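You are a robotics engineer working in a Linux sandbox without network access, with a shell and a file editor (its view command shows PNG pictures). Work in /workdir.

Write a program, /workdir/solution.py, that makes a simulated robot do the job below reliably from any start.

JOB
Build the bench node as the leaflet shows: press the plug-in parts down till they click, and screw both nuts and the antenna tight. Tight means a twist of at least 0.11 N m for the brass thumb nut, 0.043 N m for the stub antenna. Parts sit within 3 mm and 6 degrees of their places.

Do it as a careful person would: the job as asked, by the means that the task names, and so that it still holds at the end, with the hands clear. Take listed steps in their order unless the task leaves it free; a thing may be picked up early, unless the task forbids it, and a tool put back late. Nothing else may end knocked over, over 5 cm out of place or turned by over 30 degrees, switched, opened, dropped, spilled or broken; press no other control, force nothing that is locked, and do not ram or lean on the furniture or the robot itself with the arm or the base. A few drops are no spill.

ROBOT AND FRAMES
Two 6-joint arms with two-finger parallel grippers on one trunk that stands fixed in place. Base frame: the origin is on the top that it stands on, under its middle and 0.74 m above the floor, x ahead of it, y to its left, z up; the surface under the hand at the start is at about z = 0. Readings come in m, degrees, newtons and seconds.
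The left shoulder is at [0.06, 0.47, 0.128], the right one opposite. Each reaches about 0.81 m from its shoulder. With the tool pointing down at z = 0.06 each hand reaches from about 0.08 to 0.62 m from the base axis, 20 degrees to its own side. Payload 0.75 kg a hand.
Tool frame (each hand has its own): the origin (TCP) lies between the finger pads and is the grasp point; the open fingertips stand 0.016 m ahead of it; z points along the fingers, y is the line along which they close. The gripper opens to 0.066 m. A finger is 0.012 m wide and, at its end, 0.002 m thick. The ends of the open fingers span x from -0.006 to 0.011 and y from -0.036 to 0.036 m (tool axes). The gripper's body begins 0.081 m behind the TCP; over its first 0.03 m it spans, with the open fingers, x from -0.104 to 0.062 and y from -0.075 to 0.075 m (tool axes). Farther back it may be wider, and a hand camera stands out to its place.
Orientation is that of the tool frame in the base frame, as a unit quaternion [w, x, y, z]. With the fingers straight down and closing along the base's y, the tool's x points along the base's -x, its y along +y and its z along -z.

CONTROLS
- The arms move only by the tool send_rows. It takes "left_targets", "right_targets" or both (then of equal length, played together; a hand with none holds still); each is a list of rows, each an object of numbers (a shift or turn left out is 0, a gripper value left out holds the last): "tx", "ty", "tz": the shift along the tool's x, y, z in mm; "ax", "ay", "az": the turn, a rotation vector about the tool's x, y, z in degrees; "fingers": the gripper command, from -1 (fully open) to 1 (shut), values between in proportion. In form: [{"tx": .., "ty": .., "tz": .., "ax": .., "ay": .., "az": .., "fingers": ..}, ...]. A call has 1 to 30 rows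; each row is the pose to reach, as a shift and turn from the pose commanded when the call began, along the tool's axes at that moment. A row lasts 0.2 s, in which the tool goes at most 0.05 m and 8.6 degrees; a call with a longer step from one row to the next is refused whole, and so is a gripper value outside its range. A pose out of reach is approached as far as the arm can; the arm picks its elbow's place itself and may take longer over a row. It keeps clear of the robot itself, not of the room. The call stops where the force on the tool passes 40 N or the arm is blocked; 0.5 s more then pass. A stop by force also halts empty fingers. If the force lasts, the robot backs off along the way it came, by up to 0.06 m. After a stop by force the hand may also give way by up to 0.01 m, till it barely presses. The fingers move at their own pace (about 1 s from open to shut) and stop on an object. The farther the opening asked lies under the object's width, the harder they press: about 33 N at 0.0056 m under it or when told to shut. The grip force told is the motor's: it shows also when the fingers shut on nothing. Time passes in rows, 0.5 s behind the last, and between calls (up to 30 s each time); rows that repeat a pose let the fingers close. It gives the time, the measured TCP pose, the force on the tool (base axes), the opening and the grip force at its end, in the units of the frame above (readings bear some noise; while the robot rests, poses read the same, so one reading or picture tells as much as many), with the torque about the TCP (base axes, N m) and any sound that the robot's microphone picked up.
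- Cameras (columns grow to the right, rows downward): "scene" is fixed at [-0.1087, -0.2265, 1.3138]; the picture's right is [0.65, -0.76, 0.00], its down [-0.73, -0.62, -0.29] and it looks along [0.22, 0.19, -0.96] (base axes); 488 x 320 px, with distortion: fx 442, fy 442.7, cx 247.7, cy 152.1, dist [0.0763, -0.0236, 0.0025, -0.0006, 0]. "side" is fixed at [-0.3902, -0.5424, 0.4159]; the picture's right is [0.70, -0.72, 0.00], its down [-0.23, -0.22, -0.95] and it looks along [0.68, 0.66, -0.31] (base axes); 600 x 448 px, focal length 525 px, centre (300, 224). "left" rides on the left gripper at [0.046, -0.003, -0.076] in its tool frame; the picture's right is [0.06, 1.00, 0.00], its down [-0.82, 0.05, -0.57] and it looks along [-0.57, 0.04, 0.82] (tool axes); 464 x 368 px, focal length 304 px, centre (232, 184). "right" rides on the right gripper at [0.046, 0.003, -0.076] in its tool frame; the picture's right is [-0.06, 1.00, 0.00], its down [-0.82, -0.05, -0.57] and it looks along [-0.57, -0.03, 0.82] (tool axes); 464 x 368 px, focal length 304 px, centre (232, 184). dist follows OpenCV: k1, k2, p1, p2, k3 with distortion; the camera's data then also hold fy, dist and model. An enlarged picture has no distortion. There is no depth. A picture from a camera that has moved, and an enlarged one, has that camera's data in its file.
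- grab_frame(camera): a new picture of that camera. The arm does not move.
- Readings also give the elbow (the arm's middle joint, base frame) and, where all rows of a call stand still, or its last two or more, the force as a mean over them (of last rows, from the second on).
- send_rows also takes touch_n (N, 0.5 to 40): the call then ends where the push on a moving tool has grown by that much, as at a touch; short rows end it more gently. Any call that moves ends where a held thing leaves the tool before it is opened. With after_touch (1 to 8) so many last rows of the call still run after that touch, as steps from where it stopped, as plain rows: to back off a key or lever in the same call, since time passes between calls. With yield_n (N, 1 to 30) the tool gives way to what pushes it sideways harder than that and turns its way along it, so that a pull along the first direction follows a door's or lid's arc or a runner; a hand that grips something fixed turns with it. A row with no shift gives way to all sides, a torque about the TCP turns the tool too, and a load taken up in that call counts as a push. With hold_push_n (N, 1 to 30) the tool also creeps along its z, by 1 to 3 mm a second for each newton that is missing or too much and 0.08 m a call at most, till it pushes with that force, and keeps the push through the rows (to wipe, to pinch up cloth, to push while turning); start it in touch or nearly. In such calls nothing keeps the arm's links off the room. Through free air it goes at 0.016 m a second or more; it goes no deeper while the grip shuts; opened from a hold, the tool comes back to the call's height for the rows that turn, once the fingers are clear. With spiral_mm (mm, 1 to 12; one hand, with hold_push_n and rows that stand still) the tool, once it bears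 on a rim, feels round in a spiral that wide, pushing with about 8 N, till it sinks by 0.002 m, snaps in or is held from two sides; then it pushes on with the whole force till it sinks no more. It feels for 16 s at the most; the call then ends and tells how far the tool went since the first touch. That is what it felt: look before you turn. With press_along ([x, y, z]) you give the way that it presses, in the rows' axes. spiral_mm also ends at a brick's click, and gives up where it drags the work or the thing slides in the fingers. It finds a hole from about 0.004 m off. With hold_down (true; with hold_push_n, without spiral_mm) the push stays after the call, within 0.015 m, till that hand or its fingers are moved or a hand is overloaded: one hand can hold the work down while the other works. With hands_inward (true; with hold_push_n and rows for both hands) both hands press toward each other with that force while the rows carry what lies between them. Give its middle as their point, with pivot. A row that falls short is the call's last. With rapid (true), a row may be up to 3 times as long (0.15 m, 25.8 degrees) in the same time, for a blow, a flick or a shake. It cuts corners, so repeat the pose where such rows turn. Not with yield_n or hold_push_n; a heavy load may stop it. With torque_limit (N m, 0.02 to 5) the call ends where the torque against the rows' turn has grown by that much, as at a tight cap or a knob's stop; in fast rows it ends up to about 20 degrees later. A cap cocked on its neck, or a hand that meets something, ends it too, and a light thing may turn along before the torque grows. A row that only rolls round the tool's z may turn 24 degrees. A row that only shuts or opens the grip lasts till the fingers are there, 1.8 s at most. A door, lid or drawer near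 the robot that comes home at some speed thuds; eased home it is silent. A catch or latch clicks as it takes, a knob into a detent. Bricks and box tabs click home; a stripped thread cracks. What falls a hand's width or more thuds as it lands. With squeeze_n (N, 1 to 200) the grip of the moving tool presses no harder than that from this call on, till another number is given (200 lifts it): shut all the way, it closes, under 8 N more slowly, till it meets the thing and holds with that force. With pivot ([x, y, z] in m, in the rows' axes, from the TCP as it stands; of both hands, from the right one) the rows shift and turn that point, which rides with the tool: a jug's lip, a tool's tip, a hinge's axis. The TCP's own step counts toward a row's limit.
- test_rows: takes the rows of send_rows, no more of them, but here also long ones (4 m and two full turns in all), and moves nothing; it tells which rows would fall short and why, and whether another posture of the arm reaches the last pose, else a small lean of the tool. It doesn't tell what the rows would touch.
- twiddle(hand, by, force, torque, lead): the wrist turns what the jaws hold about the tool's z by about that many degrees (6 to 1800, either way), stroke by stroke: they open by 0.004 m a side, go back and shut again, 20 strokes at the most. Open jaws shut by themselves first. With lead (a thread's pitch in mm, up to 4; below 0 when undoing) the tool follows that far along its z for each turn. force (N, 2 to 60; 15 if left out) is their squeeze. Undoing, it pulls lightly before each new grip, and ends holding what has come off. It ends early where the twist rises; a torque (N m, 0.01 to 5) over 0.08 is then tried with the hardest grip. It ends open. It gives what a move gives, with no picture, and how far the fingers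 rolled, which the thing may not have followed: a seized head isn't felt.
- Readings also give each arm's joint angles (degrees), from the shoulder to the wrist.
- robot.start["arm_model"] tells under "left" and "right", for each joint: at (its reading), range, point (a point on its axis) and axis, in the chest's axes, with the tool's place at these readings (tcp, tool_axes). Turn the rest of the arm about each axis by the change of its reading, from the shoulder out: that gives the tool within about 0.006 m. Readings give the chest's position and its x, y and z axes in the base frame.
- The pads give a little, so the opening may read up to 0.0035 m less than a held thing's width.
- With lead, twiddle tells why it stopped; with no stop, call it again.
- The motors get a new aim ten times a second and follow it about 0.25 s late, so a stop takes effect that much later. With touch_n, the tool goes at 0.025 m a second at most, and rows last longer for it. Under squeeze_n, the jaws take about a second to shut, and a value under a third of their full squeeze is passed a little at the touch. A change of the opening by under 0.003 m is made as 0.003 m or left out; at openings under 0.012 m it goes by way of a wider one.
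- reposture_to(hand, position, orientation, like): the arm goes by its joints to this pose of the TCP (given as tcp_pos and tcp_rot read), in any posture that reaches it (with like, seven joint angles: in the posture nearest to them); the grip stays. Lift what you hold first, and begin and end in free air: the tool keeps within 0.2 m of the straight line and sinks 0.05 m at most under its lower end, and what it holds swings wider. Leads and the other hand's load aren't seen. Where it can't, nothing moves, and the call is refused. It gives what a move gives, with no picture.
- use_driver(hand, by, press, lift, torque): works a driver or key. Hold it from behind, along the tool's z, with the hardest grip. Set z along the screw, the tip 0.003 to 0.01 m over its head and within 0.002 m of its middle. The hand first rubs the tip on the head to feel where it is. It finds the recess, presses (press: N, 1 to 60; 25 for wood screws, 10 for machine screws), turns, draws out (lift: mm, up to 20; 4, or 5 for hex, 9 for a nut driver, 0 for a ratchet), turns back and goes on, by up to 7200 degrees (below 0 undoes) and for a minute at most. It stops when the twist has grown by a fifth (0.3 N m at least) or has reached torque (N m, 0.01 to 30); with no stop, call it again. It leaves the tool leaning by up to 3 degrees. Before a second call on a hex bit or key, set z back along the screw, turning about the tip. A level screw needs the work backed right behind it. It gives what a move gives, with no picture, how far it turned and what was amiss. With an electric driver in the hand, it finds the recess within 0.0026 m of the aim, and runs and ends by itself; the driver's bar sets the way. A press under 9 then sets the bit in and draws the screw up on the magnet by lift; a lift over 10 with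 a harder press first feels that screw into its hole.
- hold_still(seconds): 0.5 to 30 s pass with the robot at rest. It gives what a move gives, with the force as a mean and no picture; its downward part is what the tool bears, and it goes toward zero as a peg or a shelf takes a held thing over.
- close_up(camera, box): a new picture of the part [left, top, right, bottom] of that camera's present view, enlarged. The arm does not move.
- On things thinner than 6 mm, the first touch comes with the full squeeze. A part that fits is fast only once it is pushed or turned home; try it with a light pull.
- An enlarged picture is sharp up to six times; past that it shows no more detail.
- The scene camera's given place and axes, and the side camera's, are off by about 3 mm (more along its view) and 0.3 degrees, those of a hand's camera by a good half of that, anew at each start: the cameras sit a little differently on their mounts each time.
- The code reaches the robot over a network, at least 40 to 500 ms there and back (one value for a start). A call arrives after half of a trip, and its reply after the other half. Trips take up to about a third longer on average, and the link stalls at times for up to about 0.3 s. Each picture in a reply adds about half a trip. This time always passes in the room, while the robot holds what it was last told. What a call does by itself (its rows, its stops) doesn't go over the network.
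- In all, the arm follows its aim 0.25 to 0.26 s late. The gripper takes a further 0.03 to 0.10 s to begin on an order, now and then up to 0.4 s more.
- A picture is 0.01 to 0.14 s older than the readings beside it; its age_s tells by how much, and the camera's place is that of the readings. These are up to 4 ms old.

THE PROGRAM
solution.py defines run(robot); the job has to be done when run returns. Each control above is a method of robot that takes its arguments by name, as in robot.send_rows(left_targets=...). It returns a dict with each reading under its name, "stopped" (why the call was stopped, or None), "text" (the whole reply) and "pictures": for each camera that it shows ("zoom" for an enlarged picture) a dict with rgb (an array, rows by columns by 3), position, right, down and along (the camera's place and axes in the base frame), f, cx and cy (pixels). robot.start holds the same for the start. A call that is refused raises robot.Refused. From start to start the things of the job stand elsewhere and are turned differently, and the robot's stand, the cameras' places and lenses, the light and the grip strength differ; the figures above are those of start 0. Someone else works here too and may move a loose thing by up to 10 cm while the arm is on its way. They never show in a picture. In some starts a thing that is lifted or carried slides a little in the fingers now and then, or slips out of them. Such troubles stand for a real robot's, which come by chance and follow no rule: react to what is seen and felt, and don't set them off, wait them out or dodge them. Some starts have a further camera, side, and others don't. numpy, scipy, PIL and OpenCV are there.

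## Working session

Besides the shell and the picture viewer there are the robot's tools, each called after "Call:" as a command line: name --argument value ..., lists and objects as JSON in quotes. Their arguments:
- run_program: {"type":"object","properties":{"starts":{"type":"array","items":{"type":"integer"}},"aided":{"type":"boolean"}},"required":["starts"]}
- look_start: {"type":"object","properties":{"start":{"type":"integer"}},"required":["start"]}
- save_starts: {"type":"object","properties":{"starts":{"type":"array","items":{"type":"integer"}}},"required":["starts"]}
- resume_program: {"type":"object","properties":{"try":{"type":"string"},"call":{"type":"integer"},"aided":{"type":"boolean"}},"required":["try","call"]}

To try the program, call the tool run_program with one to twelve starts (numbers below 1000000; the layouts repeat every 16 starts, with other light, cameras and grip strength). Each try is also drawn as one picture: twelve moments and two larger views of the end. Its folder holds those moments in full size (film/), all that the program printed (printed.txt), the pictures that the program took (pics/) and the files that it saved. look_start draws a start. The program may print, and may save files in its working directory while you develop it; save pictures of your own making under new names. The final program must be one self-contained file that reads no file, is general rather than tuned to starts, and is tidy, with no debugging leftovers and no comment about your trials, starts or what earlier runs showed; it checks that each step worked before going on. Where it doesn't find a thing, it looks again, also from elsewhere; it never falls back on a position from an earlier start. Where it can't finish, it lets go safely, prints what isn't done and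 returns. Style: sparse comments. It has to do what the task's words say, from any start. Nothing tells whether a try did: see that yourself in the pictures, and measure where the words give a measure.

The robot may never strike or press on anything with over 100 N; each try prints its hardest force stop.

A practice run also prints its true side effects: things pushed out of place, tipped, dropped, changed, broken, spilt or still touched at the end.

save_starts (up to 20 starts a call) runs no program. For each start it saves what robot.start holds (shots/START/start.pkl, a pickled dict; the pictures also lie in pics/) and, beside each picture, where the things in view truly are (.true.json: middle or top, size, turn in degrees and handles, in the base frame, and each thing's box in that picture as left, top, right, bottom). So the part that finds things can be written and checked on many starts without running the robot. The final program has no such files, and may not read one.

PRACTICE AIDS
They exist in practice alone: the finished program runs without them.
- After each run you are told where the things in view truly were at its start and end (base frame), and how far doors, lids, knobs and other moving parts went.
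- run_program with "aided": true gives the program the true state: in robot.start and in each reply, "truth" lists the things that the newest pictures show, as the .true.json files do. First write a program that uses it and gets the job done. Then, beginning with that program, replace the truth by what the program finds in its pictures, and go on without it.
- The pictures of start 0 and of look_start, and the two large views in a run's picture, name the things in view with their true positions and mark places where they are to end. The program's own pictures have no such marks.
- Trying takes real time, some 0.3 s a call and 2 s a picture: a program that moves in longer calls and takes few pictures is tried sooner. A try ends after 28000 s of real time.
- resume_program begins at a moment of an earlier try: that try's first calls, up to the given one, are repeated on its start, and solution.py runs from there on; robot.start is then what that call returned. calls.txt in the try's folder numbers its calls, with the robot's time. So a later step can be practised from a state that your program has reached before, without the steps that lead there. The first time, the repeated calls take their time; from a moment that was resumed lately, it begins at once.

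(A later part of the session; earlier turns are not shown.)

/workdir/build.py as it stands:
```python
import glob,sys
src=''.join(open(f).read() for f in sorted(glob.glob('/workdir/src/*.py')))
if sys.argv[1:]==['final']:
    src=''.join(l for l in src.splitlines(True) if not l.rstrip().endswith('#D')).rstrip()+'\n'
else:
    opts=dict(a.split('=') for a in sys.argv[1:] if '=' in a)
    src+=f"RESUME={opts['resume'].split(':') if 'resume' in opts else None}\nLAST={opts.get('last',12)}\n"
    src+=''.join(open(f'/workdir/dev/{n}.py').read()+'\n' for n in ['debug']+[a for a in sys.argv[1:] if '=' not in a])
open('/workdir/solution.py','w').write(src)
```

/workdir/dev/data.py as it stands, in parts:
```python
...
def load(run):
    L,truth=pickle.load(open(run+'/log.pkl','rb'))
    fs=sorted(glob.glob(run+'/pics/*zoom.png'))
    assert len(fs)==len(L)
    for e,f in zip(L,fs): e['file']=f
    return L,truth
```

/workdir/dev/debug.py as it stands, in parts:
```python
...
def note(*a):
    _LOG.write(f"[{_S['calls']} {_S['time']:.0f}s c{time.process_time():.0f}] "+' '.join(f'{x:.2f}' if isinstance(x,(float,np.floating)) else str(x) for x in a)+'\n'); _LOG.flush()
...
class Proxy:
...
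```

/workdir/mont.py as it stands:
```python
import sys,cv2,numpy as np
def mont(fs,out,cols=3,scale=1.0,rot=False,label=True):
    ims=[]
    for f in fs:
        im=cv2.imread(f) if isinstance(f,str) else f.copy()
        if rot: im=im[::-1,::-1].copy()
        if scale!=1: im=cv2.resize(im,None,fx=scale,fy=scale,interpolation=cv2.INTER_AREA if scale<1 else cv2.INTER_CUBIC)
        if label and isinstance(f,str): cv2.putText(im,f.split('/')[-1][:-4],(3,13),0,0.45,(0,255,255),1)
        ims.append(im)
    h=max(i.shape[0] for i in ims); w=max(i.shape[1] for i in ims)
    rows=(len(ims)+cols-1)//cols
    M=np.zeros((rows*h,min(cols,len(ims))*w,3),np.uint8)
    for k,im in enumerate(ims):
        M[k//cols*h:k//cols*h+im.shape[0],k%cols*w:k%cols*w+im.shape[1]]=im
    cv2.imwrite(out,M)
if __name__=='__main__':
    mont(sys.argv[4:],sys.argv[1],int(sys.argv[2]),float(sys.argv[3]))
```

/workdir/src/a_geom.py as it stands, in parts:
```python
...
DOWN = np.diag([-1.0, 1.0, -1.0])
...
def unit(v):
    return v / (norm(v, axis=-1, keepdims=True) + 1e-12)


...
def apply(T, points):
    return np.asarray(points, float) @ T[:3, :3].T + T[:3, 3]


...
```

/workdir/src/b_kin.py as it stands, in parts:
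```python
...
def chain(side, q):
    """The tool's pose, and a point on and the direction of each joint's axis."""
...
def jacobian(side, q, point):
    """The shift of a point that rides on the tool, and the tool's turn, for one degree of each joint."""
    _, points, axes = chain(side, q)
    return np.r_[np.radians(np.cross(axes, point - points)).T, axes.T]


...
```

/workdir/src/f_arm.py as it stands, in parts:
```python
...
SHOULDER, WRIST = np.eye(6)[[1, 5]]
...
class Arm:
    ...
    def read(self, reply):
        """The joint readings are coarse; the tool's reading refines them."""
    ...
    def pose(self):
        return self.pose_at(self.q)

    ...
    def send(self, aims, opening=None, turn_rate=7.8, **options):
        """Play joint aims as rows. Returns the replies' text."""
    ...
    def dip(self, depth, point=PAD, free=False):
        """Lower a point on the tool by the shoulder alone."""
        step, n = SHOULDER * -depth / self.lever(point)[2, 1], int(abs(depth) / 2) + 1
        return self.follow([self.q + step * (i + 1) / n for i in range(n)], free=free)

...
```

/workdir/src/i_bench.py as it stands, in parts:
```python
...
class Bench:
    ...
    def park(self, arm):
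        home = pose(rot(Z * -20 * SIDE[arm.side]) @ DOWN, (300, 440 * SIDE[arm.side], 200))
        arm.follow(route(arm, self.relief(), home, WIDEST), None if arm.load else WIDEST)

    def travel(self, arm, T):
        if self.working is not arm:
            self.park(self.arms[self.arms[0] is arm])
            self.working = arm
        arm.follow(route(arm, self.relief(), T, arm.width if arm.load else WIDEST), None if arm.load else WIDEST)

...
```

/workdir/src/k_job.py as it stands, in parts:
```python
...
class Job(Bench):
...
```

View /tmp/m.png

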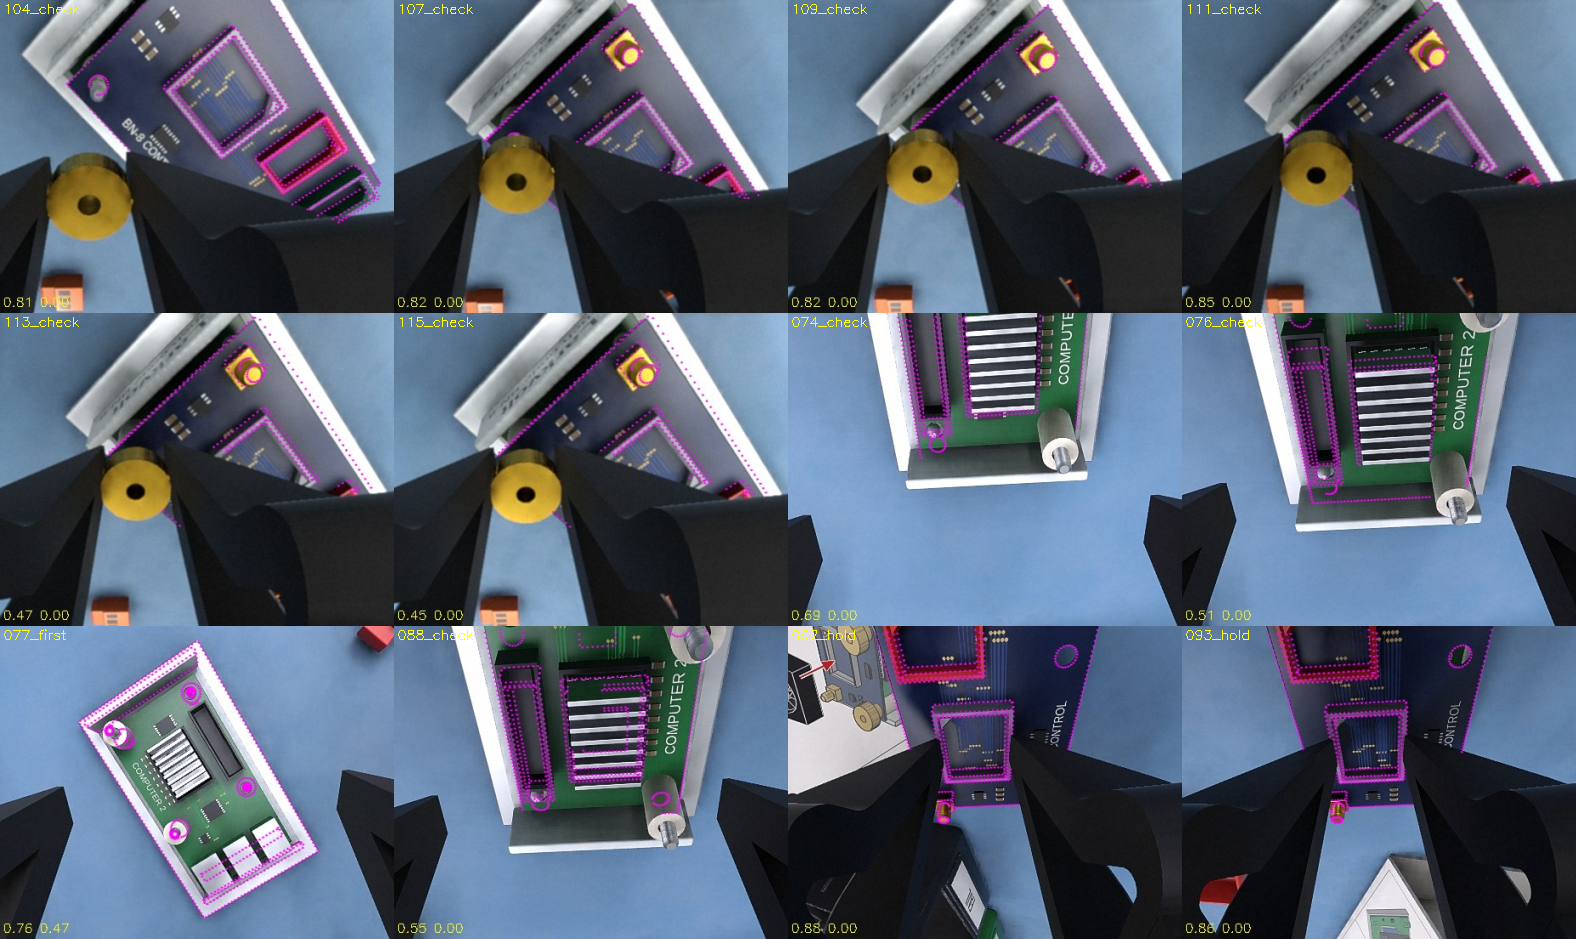

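```bash
cd /workdir && for s in 1 2 3 6 10; do echo "--- $s"; awk '/===== nut/{exit} {print}' runs/019_start$s/log.txt | awk '/poise/{n++} /=====/{print substr($0,index($0,"=====")); } /hover/{print "  hover n=" n, substr($0,index($0,"hover")+6,34); n=0} /pick miss/{print "  pick n=" n, substr($0,index($0,"miss")+5,20); n=0} /dipped|lowered| push | end |heard/{print "   ", substr($0,index($0,"] ")+2,60)} / after /{print "   ",substr($0,index($0,"after"),80)}' | tr -s ' ' | paste -sd' ' | sed 's/=====/\n=/g' | cut -c1-700; done
```

```text
--- 1

= computer board  pick n=4 [-0.24 -1.59 -1.93]   hover n=4 [0. 0.] [ 0.84 -0.41 3.61] [ 0.45  dipped [-0.53 0.42 -2.87] [ 0.7 -0.4 2.3]  lowered [0.34 0.38 0.43] [ 1.4 0.4 11.3]  push 7 [0.43 0.39 0.43] [ 0.29 -0.8 6.54]  end [0.24 0.57 0.69] 
= cooler  pick n=3 [-0.38 -0.74 -1.04]   pick n=2 [0.77 0.33 1.28] for 
=',step.kind.name); job.do(step)
--- 2

= computer board  pick n=3 [-0.09 0.51 -1.74]   hover n=6 [0. 0.] [-0.04 0.38 3.73] [-0.57  dipped [-0.23 -0.4 -3.19] [-1.7 5.4 -0.3]  lowered [0.56 0.14 0.21] [-0.4 3.5 8.6]  push 7 [0.69 0.13 0.24] [-0.99 1.8 4.97]  end [ 0.86 -0.29 0.02] 
= cooler  pick n=5 [0.51 0.1 0.55] for  pick n=4 [-0.33 -0.4 -0.59]   hover n=10 [0. 0.] [ 0.33 -0.29 2.47] [-0.22  dipped [-0.09 0.09 -1.45] [-0.8 -0.7 2. ]  lowered [-0.34 0.28 0.97] [-1.3 4. 0.8]  push 8 [-0.97 0.01 0.49] [ 2.14 -3.87 11.29]  reply send_rows heard: snap  push 14 [-2.1 -0.53 -0.45] [ 0.51 -2.12 12.38]  end [ 0.23 -0.12 0.28]  after cooler sup 0.97 len 226 d [ 0.04 -0.13 0.26] [-0.02 -0.3 -0.27] 
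= spacer  pick n=3 [-0.84 -0.51 -0.86]   hover n=5 [0. 0.] [-0.19 -0.22 2.55] [-0.06  dipped [ 1.02 -0.67 -2.95] [1.4 2.1 2.6]  lowered [1.09 0.21 1.6 ] [0.4 1. 4.7]  end [1.79 0.06 1.76]  after spacer sup 0.97 len 40 d [ 0.13 -0.51 2.85] [ 0.99 0.22 -0.06] 
= spacer  pick n=3 [0.07 0.98 0.86] for  hover n=8 [0. 0.] [-0.33 0.08 2.26] [ 0.33  dipped [ 1.1 0.09 -2.56] [0.9 1.8 1.7]  lowered [ 0. -0.12 0.9 ] [-0.8 -3. 12.9]  end [-0.05 -0.17 1.38]  after spacer sup 0.92 len 41 d [-0.28 0.06 2.61] [-0.39 0.18 0.04] 
= controller board  pick n=3 [-0.67 1.05 -0.72]   pick n=5 [ 0.71 -0.19 -0.69]   hover n=6 [0. 0.] [0.67 0.18 2.67] [-0.17 -0  dipped [-0.91 -0.63 -3.34] [-1.4 4.4 0.6]  lowered [-1.05 -0.66 1.73] [-1.2 5.2 0.4]  push 10 [-0.86 -0.68 0.19] [ 2.35 -4.7 5.27]  push 20 [-1.22 -0.37 -0.32] [ 2.57 -6.49 17.84]  push 30 [-1.48 -0.3 -0.62] [ 4.41 -10.98 30.93]  end [-1.01 -0.74 -0.11]
--- 3

= computer board  pick n=7 [-0.92 -0.76 -0.7 ]   hover n=3 [0. 0.] [-0.7 0.19 2.37] [ 0.6   dipped [ 0.61 -0.31 -2.38] [0.1 0. 1.6]  lowered [-0.05 -0.08 0.17] [-0.1 1.3 6.7]  push 7 [ 0.06 -0.13 0.17] [-0.28 1.49 11.97]  end [-0.07 -0.13 -0.33] 
= cooler  pick n=5 [-0.21 0.7 -0.53]   pick n=5 [-0.61 -0.33 -1.89]   hover n=4 [0. 0.] [-1.31 0.04 3.97] [-0.01  dipped [-0.15 0.46 -1.47] [-1. -3. 4.2]  lowered [-0.12 0.51 1.38] [-0.9 -2.3 6.5]  push 8 [-0.23 0.63 1.21] [ 0.28 2.16 10.41]  push 14 [0.07 0.55 0.87] [ 0.42 2.28 13.28]  reply send_rows heard: snap  push 20 [0.66 0.32 0.1 ] [-0.58 1.56 16.42]  end [-0.09 -0.01 0.35]  after cooler sup 0.95 len 257 d [0.12 0.09 0.6 ] [ 0.53 -1.03 -0.48] 
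= spacer  pick n=3 [-0.01 -0.97 0.03]   pick n=2 [ 0.61 -0.5 -0.81]   hover n=3 [0. 0.] [-0.43 0.58 2.81] [ 0.37  dipped [ 0.55 0.01 -2.77] [-0.4 -0.1 1.1]  lowered [-0.46 0.61 0.54] [-0.2 -1. 10.9]  end [-0.5 0.49 1.5 ]  after spacer sup 0.99 len 41 d [0.38 0.27 3.42] [-0.53 0.72 0.02] 
= spacer  pick n=3 [-0.12 -1.01 -0.54]   hover n=4 [0. 0.] [-0.86 0.4 2.99] [ 0.78  dipped [ 0.36 -1. -2.37] [1.6 0.8 1.9]  lowered [0.2 0.17 0.7 ] [-2.6 -1.8 16.6]  end [ 0.84 -0.75 2.07]  after spacer sup 0.92 len 44 d [0.01 0.18 1.8 ] [-0.11 -0.02 -0.01] 
= controller board  pick n=7 [-0.26 -0.02 -0.67]   hover n=3 [0. 0.] [-0.14 0.33 1.93] [ 0.38  dipped [ 0.81 -0.17 -2.62] [-0.3 -0.1 1.1]  lowered [0.77 0.14 0.15] [-0.2 -0.9 4.8]  push 10 [ 0.86 0.14 -0.04] [ 1.24 2.21 11.88]  push 20 [ 0.87 0.14 -0.18] [ 1.89 6.27 19.03]  push 30 [ 0.93 0.25 -0.74] [ 2.62 7.32 30.03]  end [ 0.59 0.08 -0.24]
--- 6

= computer board  pick n=3 [ 0.24 -1.5 -2.4 ]   hover n=3 [0. 0.] [ 0.06 -0.36 1.22] [ 0.25  dipped [ 0.33 0.78 -2.79] [-0.6 -0.4 0.8]  lowered [ 0.33 1.05 -0.84] [-1. -0.4 8.2]  push 7 [ 0.32 0.98 -0.97] [ 2.03 2.69 10.19]  end [ 0.06 0.66 -0.86] 
= cooler  pick n=3 [-0.14 -0.03 -0.81]   hover n=3 [0. 0.] [-0.3 -0.71 3. ] [ 0.42  dipped [ 0.06 0.2 -1.13] [-1.2 -0.7 6.3]  hover n=3 [ 0. -0.5] [-0.39 -1.21 2.54] [   dipped [ 0.2 -0.34 -1.1 ] [-2.4 -3.9 2.3]  hover n=6 [-0.75 0. ] [-1.04 -0.93 2.84]   dipped [ 0.24 0.17 -1.06] [-0.6 0.2 5.7]  hover n=5 [-1. -0.25] [-1.38 -1.26 2.53]   dipped [-0.03 0.13 -1.21] [-0.2 0.9 8.4]  hover n=4 [-1. -0.25] [-1.13 -0.55 1.33]   dipped [-0.27 -0.36 -1.09] [-2.7 -2.4 3.6]  hover n=6 [-1. 0.75] [-1.28 0.2 3.45]   dipped [-1. 1.97 0.9 ] [ 0.2 1.2 12.1]  hover n=4 [-1.25 0.25] [-1.49 0.05 2.01]   dipped [-0.37 -0.47 -1.36] [-2.3 -4. 6.1]  lowered [-0.34 -0.56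 1.59] [-2.8 -4. 7.2]  push 8 [-0.34 -0.55 1
= spacer  pick n=4 [ 0.36 -0.26 -0.35]   hover n=8 [0. 0.] [-0.34 0.25 0.76] [0.22   dipped [-0.43 0.08 -2.66] [-1. -2.4 0.5]  lowered [-0.62 0.46 0.15] [ 0.8 1. 10.4]  end [ 3.59 -0.06 -2.65]  after spacer sup 0.73 len 43 d [ 0.07 -0.21 0.7 ] [ 0.23 -0.37 0.04] 
= spacer  pick n=5 [0.48 0.91 0.45] for 
=',step.kind.name); job.do(step)
--- 10

= computer board  pick n=6 [-0.88 -0.69 -0.32]   hover n=7 [0. 0.] [ 0.31 -0.17 2.86] [ 0.43  dipped [ 1.03 -0.02 -2.97] [-3. -2.1 0.2]  lowered [ 0.82 -0.22 0.41] [-1.1 -1.5 4.5]  push 7 [ 0.85 -0.25 0.33] [ 2.62 -0.4 7.91]  end [ 0.83 -0.09 0.46] 
= cooler  pick n=3 [ 0.35 -0.45 -0.52]   hover n=6 [0. 0.] [-0.08 -0.87 3.63] [0.04   dipped [-0.56 -0.25 -2.62] [-5. -2.1 2.7]  lowered [-0.61 -0.42 0.18] [-1.7 -1.9 4.9]  push 8 [-0.63 -0.42 -0.06] [1.31 1.91 9.16]  reply send_rows heard: snap  push 14 [-0.92 0.29 -1.35] [ 1.74 1.49 11.03]  end [-0.6 0.01 -0.72]  after cooler sup 0.97 len 227 d [ 0.08 -0.05 -0.18] [ 0.26 -0.11 0.22] 
= spacer  pick n=4 [-1.04 -0.77 -1.83]   hover n=3 [0. 0.] [-0.01 -0.4 2.93] [ 0.29  dipped [-0.37 0.43 -1.01] [-1.6 1. 3.7]  hover n=7 [ 0.25 -0.25] [ 0.25 -0.16 1.68]   dipped [ 0.59 0.75 -3.25] [ 0. -0.9 1.4]  lowered [0.83 0.48 0.13] [0. 0. 9.6]  end [0.7 0.57 0.34]  after spacer sup 0.95 len 46 d [-0.46 0.12 -0.3 ] [ 0.09 -0.37 -0.05] 
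= spacer  pick n=4 [ 0.25 -1.11 -0.64]   hover n=3 [0. 0.] [ 0.54 -0.6 3.45] [0.23   dipped [ 0.55 -0.31 -2.39] [-2.3 -1.8 0.9]  lowered [ 0.33 -0.39 0.39] [-4. -1.2 8.3]  end [ 0.4 -1.45 1.73]  after spacer sup 0.88 len 34 d [ 0.17 0.08 -0.78] [-0.13 0.09 0.01] 
= controller board  pick n=5 [-0.55 0.16 -1.37]   after the stop); the commanded pose is now the measured one 
=',step.kind.name); job.do(step)  after the stop); the commanded pose is now the measured one
```

```bash
cd /workdir && df -h /workdir | tail -1; cat > dev/x9.py <<'EOF'
def run(robot):
    try:
        job=Job(Proxy(robot)); arm=job.arms[0]; rng=np.random.default_rng(int(abs(robot.start['right_force'][0])*10)); out=[]
        for a in job.arms: job.park(a)
        for P in ((250,-10,110),(280,-220,110)):
            job.travel(arm,pose(DOWN,P)); arm.dip(3,free=True); arm.dip(3,free=True)
            for mode in 'ABC':
                base=arm.aim.copy(); cur=np.zeros(6)
                for n in range(12):
                    step=np.zeros(6); step[[0,2]]=rng.choice([-1,1],2)*rng.uniform(.03,.3,2)*(1,1.5)
                    cur=cur+step; way=np.sign(step); band=np.array([.09,0,.22,0,0,0]); q0=arm.q.copy()
                    if mode=='A': aim=base+cur+way*band; aims=[aim,aim]
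                    if mode=='B': aim=base+cur+way*band; aims=[aim+WRIST*w for w in(2,-2,2,0,0)]
                    if mode=='C':
                        aim=base+cur; aims=[aim+band*a*(-1)**i+WRIST*w for i,a in enumerate((2.2,1.8,1.5,1.25,1,.8,.6)) for w in(1.5,-1.5)]+[aim,aim]
                    arm.send(aims); out.append((P,mode,aim,arm.q.copy(),q0,way,base+cur))
        pickle.dump(out,open('x9.pkl','wb'))
    except Exception: note(traceback.format_exc())
EOF
python3 build.py x9
```

```text
/dev/vda        252G  2.8G   79G   4% /
```

Call:
run_program --starts '[2,3,6]'

```text
start 2: the program ran to its end; ended at 184 s after 81 calls; force stops 0; side effects: none; picture: runs/020_start2/film.png
truly, at the start (base frame, m): node chassis middle [0.254, -0.03, 0.021], turned -99.0 degrees; computer board middle [0.257, 0.151, 0.031], turned -85.0 degrees; controller board middle [0.44, 0.207, 0.008], turned 61.0 degrees; nylon spacer middle [0.471, -0.045, 0.01], turned 163.0 degrees; nylon spacer middle [0.245, -0.164, 0.01], turned 32.0 degrees; chip cooler middle [0.064, 0.083, 0.008], turned 137.0 degrees; brass thumb nut middle [0.123, -0.09, 0.008], turned 107.0 degrees; brass thumb nut middle [0.373, -0.2, 0.008], turned 78.0 degrees; four-pole plug middle [0.309, -0.225, 0.006], turned -33.0 degrees; three-pole plug middle [0.137, -0.036, 0.006], turned 127.0 degrees; radio module middle [0.258, -0.261, 0.01], turned -112.0 degrees; clip-in fan middle [0.197, -0.153, 0.01], turned 166.0 degrees; stub antenna middle [0.379, -0.112, 0.033], turned 102.0 degrees; board rest middle [0.335, 0.13, 0.011], turned -90.0 degrees; peg block middle [0.363, -0.036, 0.008], turned -78.0 degrees; board rest middle [0.256, 0.157, 0.011], turned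 -85.0 degrees
truly, at the end (base frame, m): node chassis middle [0.254, -0.03, 0.021], turned -99.0 degrees; computer board middle [0.257, 0.151, 0.031], turned -85.0 degrees; controller board middle [0.44, 0.207, 0.008], turned 61.0 degrees; nylon spacer middle [0.471, -0.045, 0.01], turned 163.0 degrees; nylon spacer middle [0.245, -0.164, 0.01], turned 32.0 degrees; chip cooler middle [0.064, 0.083, 0.008], turned 137.0 degrees; brass thumb nut middle [0.123, -0.09, 0.008], turned 107.0 degrees; brass thumb nut middle [0.373, -0.2, 0.008], turned 78.0 degrees; four-pole plug middle [0.309, -0.225, 0.006], turned -33.0 degrees; three-pole plug middle [0.137, -0.036, 0.006], turned 127.0 degrees; radio module middle [0.258, -0.261, 0.01], turned -112.0 degrees; clip-in fan middle [0.197, -0.153, 0.01], turned 166.0 degrees; stub antenna middle [0.379, -0.112, 0.033], turned 102.0 degrees; locking bar middle [0.315, 0.43, 0.006], turned -90.0 degrees; peg block middle [0.363, -0.036, 0.008], turned -78.0 degrees; scrap tray middle [0.271, -0.465, 0.014], turned -90.0 degrees

start 3: the program ran to its end; ended at 188 s after 81 calls; force stops 0; side effects: none; picture: runs/020_start3/film.png
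truly, at the start (base frame, m): node chassis middle [0.162, -0.159, 0.021], turned -84.0 degrees; computer board middle [0.262, 0.055, 0.031], turned -88.0 degrees; controller board middle [0.131, 0.005, 0.008], turned 126.0 degrees; nylon spacer middle [0.194, 0.187, 0.01], turned 146.0 degrees; nylon spacer middle [0.43, -0.248, 0.01], turned -127.0 degrees; chip cooler middle [0.414, 0.085, 0.008], turned -106.0 degrees; brass thumb nut middle [0.4, -0.059, 0.008], turned 155.0 degrees; brass thumb nut middle [0.265, -0.041, 0.008], turned 83.0 degrees; four-pole plug middle [0.402, 0.019, 0.006], turned 79.0 degrees; three-pole plug middle [0.31, -0.325, 0.006], turned 62.0 degrees; radio module middle [0.123, -0.311, 0.01], turned -108.0 degrees; clip-in fan middle [0.45, -0.091, 0.01], turned -8.0 degrees; stub antenna middle [0.348, -0.211, 0.033], turned 87.0 degrees; board rest middle [0.262, 0.061, 0.011], turned -88.0 degrees; board rest middle [0.335, 0.08, 0.011], turned -90.0 degrees; peg block middle [0.351, -0.133, 0.008], turned -93.0 degrees
truly, at the end (base frame, m): node chassis middle [0.162, -0.159, 0.021], turned -84.0 degrees; computer board middle [0.262, 0.055, 0.031], turned -88.0 degrees; controller board middle [0.131, 0.005, 0.008], turned 126.0 degrees; nylon spacer middle [0.194, 0.187, 0.01], turned 146.0 degrees; nylon spacer middle [0.43, -0.248, 0.01], turned -127.0 degrees; chip cooler middle [0.414, 0.085, 0.008], turned -106.0 degrees; brass thumb nut middle [0.4, -0.059, 0.008], turned 155.0 degrees; brass thumb nut middle [0.265, -0.041, 0.008], turned 83.0 degrees; four-pole plug middle [0.402, 0.019, 0.006], turned 79.0 degrees; three-pole plug middle [0.31, -0.325, 0.006], turned 62.0 degrees; radio module middle [0.123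, -0.311, 0.01], turned -108.0 degrees; clip-in fan middle [0.45, -0.091, 0.01], turned -8.0 degrees; stub antenna middle [0.348, -0.211, 0.033], turned 87.0 degrees; peg block middle [0.351, -0.133, 0.008], turned -93.0 degrees; knurled nut middle [0.235, 0.396, 0.019], turned 90.0 degrees; locking bar middle [0.315, 0.38, 0.006], turned -90.0 degrees

start 6: the program ran to its end; ended at 180 s after 81 calls; force stops 0; side effects: none; picture: runs/020_start6/film.png
truly, at the start (base frame, m): node chassis middle [0.212, -0.133, 0.021], turned 166.0 degrees; computer board middle [0.234, 0.035, 0.031], turned -110.0 degrees; controller board middle [0.412, 0.086, 0.008], turned -105.0 degrees; nylon spacer middle [0.403, -0.058, 0.01], turned -76.0 degrees; nylon spacer middle [0.336, 0.128, 0.01], turned -73.0 degrees; chip cooler middle [0.471, -0.096, 0.008], turned 102.0 degrees; brass thumb nut middle [0.18, -0.254, 0.008], turned -148.0 degrees; brass thumb nut middle [0.102, -0.039, 0.008], turned -7.0 degrees; four-pole plug middle [0.367, -0.417, 0.006], turned 6.0 degrees; three-pole plug middle [0.403, -0.094, 0.006], turned -9.0 degrees; radio module middle [0.376, -0.335, 0.01], turned -172.0 degrees; clip-in fan middle [0.116, -0.309, 0.01], turned 110.0 degrees; stub antenna middle [0.336, -0.236, 0.033], turned 93.0 degrees; board rest middle [0.335, 0.03, 0.011], turned -90.0 degrees; board rest middle [0.236, 0.04, 0.011], turned -110.0 degrees; peg block middle [0.332, -0.158, 0.008], turned -87.0 degrees
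truly, at the end (base frame, m): node chassis middle [0.212, -0.133, 0.021], turned 166.0 degrees; computer board middle [0.234, 0.035, 0.031], turned -110.0 degrees; controller board middle [0.412, 0.086, 0.008], turned -105.0 degrees; nylon spacer middle [0.403, -0.058, 0.01], turned -76.0 degrees; nylon spacer middle [0.336, 0.128, 0.01], turned -73.0 degrees; chip cooler middle [0.471, -0.096, 0.008], turned 102.0 degrees; brass thumb nut middle [0.18, -0.254, 0.008], turned -148.0 degrees; brass thumb nut middle [0.102, -0.039, 0.008], turned -7.0 degrees; four-pole plug middle [0.367, -0.417, 0.006], turned 6.0 degrees; three-pole plug middle [0.403, -0.094, 0.006], turned -9.0 degrees; radio module middle [0.376, -0.335, 0.01], turned -172.0 degrees; clip-in fan middle [0.116, -0.309, 0.01], turned 110.0 degrees; stub antenna middle [0.336, -0.236, 0.033], turned 93.0 degrees; peg block middle [0.332, -0.158, 0.008], turned -87.0 degrees; grey fuse carrier middle [0.275, 0.47, 0.013], turned -84.0 degrees; purple fuse carrier middle [0.331, 0.47, 0.013], turned -99.0 degrees
```

```bash
cd /workdir && python3 - <<'EOF'
import pickle,numpy as np
np.set_printoptions(precision=3,suppress=True,linewidth=200)
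for s in (2,3,6):
    d=pickle.load(open(f'runs/020_start{s}/x9.pkl','rb'))
    for P in sorted({e[0] for e in d}):
        for m in 'ABC':
            E=[e for e in d if e[0]==P and e[1]==m][2:]
            lag=np.array([e[2]-e[3] for e in E]); way=np.array([e[5] for e in E])
            out=[]
            for j in (0,2):
                A=np.c_[np.ones(len(E)),way[:,j]]; c=np.linalg.lstsq(A,lag[:,j],rcond=None)[0]; out+= [c[0],c[1],(lag[:,j]-A@c).std()*1.12]
            print(s,P,m,'j1 off,band,sd | j3',np.array(out),'sd others',lag[:,[1,3,4,5]].std(0),'mean',lag[:,[3,4,5]].mean(0))
EOF
```

```text
2 (250, -10, 110) A j1 off,band,sd | j3 [-0.053  0.115  0.114  0.294  0.188  0.157] sd others [0.092 0.071 0.194 0.093] mean [ 0.148 -0.116 -0.133]
2 (250, -10, 110) B j1 off,band,sd | j3 [-0.035  0.096  0.053  0.185  0.191  0.195] sd others [0.038 0.076 0.192 0.128] mean [ 0.124 -0.091 -0.236]
2 (250, -10, 110) C j1 off,band,sd | j3 [-0.    -0.017  0.032  0.191  0.036  0.158] sd others [0.04  0.061 0.217 0.117] mean [ 0.114 -0.122  0.045]
2 (280, -220, 110) A j1 off,band,sd | j3 [-0.121  0.175  0.09   0.201  0.302  0.108] sd others [0.052 0.086 0.051 0.156] mean [-0.154  0.032  0.048]
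2 (280, -220, 110) B j1 off,band,sd | j3 [0.036 0.052 0.117 0.098 0.265 0.059] sd others [0.025 0.123 0.059 0.233] mean [-0.185  0.149 -0.093]
2 (280, -220, 110) C j1 off,band,sd | j3 [-0.01  -0.012  0.065  0.049  0.028  0.067] sd others [0.01  0.077 0.082 0.151] mean [-0.17   0.15   0.303]
3 (250, -10, 110) A j1 off,band,sd | j3 [-0.096  0.166  0.064 -0.195  0.147  0.157] sd others [0.084 0.046 0.212 0.055] mean [ 0.299 -0.13  -0.183]
3 (250, -10, 110) B j1 off,band,sd | j3 [-0.105  0.108  0.052 -0.039  0.118  0.147] sd others [0.048 0.052 0.183 0.163] mean [ 0.242 -0.176 -0.353]
3 (250, -10, 110) C j1 off,band,sd | j3 [-0.089  0.014  0.022 -0.113 -0.006  0.124] sd others [0.036 0.054 0.172 0.15 ] mean [ 0.317 -0.173  0.085]
3 (280, -220, 110) A j1 off,band,sd | j3 [-0.126  0.144  0.092 -0.261  0.266  0.129] sd others [0.058 0.046 0.11  0.091] mean [ 0.222  0.029 -0.297]
3 (280, -220, 110) B j1 off,band,sd | j3 [-0.109  0.09   0.089 -0.201  0.198  0.071] sd others [0.029 0.077 0.085 0.204] mean [ 0.161 -0.078 -0.437]
3 (280, -220, 110) C j1 off,band,sd | j3 [-0.07   0.014  0.049 -0.172  0.044  0.068] sd others [0.032 0.048 0.055 0.135] mean [ 0.225 -0.052 -0.087]
6 (250, -10, 110) A j1 off,band,sd | j3 [-0.011  0.12   0.082 -0.538  0.202  0.164] sd others [0.045 0.047 0.178 0.076] mean [ 0.258  0.141 -0.042]
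6 (250, -10, 110) B j1 off,band,sd | j3 [-0.03   0.082  0.035 -0.592  0.241  0.202] sd others [0.045 0.055 0.116 0.181] mean [ 0.225  0.218 -0.29 ]
6 (250, -10, 110) C j1 off,band,sd | j3 [-0.033  0.011  0.02  -0.655  0.054  0.138] sd others [0.034 0.048 0.113 0.101] mean [0.193 0.337 0.363]
6 (280, -220, 110) A j1 off,band,sd | j3 [ 0.025  0.133  0.049 -0.33   0.334  0.117] sd others [0.008 0.036 0.01  0.009] mean [0.214 0.227 0.05 ]
6 (280, -220, 110) B j1 off,band,sd | j3 [-0.07   0.066  0.062 -0.461  0.254  0.052] sd others [0.019 0.018 0.097 0.075] mean [ 0.237  0.305 -0.251]
6 (280, -220, 110) C j1 off,band,sd | j3 [ 0.033  0.016  0.04  -0.434  0.03   0.083] sd others [0.012 0.015 0.061 0.109] mean [0.251 0.356 0.245]
```

```bash
cd /workdir && python3 - <<'EOF'
exec(open('dev/load.py').read())
for s in (2,3,6):
    d=pickle.load(open(f'runs/020_start{s}/x9.pkl','rb'))
    for P in sorted({e[0] for e in d}):
        line=f'{s} {P[:2]}'
        for m in 'ABC':
            E=[e for e in d if e[0]==P and e[1]==m][1:]
            err=[];inc=[]
            for e in E:
                J=jacobian('right',e[3],apply(chain('right',e[3])[0],(0,0,20)))[:3]
                v=J@(e[3]-e[6]); v=v-J[:,1]*v[2]/J[2,1]; r=unit(J[:2,0]); err.append([v[:2]@r,v[:2]@[r[1],-r[0]]])
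            err=np.array(err); line+=f' | {m} tang,rad sd {err.std(0)} step {np.diff(err,axis=0).std(0)}'
        print(line)
EOF
```

```text
2 (250, -10) | A tang,rad sd [0.87 0.5 ] step [0.78 0.78] | B tang,rad sd [0.5  0.58] step [0.73 0.61] | C tang,rad sd [0.34 0.68] step [0.48 0.77]
2 (280, -220) | A tang,rad sd [0.47 0.67] step [0.83 0.81] | B tang,rad sd [0.32 0.43] step [0.49 0.71] | C tang,rad sd [0.34 0.44] step [0.47 0.63]
3 (250, -10) | A tang,rad sd [0.65 0.62] step [0.96 1.03] | B tang,rad sd [0.45 0.23] step [0.5  0.42] | C tang,rad sd [0.28 0.45] step [0.48 0.7 ]
3 (280, -220) | A tang,rad sd [0.55 0.78] step [0.5  0.87] | B tang,rad sd [0.38 0.2 ] step [0.6  0.29] | C tang,rad sd [0.21 0.33] step [0.25 0.5 ]
6 (250, -10) | A tang,rad sd [0.61 0.76] step [0.74 1.09] | B tang,rad sd [0.21 0.52] step [0.29 0.68] | C tang,rad sd [0.26 0.29] step [0.42 0.38]
6 (280, -220) | A tang,rad sd [0.38 0.82] step [0.5  0.95] | B tang,rad sd [0.34 0.29] step [0.51 0.3 ] | C tang,rad sd [0.24 0.34] step [0.31 0.63]
```

```bash
cd /workdir && ls runs/019_start10/film | head -20; grep -n "" runs/019_start10/calls.txt | sed -n '316,324p' | cut -c1-200; grep "^3\(18\|19\|20\|21\|22\) " runs/019_start10/trace.txt | cut -c1-220; python3 mont.py /tmp/m.png 2 1.3 $(ls runs/019_start10/film/* | tail -4)
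```

```text
00_0s.png
01_19s.png
02_51s.png
03_76s.png
04_111s.png
05_150s.png
06_194s.png
07_246s.png
08_306s.png
09_378s.png
10_450s.png
11_527s.png
316:316 503.6 s send_rows
317:317 503.7 s close_up
318:318 510.4 s send_rows
319:319 514.0 s send_rows
320:320 515.8 s send_rows
321:321 515.9 s close_up
322:322 517.5 s send_rows
323:323 518.9 s send_rows
324:324 520.3 s send_rows
319 r d [-25.99 -35.82  59.59  -5.76   7.03 130.43] way [-1  1  1 -1 -1  1] err [ 0.01 -0.57  0.39  0.01 -0.64  0.03] mm [0.32 0.66 1.51] st [-0.15 -0.39 -0.05  0.02  0.05 -0.11  1.54  1.12  1.42  0.74  1.68  1.17]
320 r d [-0.5  -0.63  0.42  2.3  -3.32  2.9 ] way [-1 -1  1  1 -1  1] err [-0.12 -0.05  0.15  0.1   0.1  -0.29] mm [-1.03 -1.11 -0.36] st [-0.07 -0.36 -0.15 -0.04 -0.02  0.04  1.54  1.11  1.42  0.73  1.68  1.2 ]
322 r d [ 0.81  2.66  0.21 -3.25  1.39 -1.28] way [ 1  1  1 -1  1 -1] err [ 0.55 -1.51 -0.33 -0.09  0.02  0.5 ] mm [ 2.67  5.05 10.6 ] st [-0.29  0.27 -0.03 -0.01 -0.03 -0.12  1.41  1.14  1.42  0.71  1.68  1.3 ]
```

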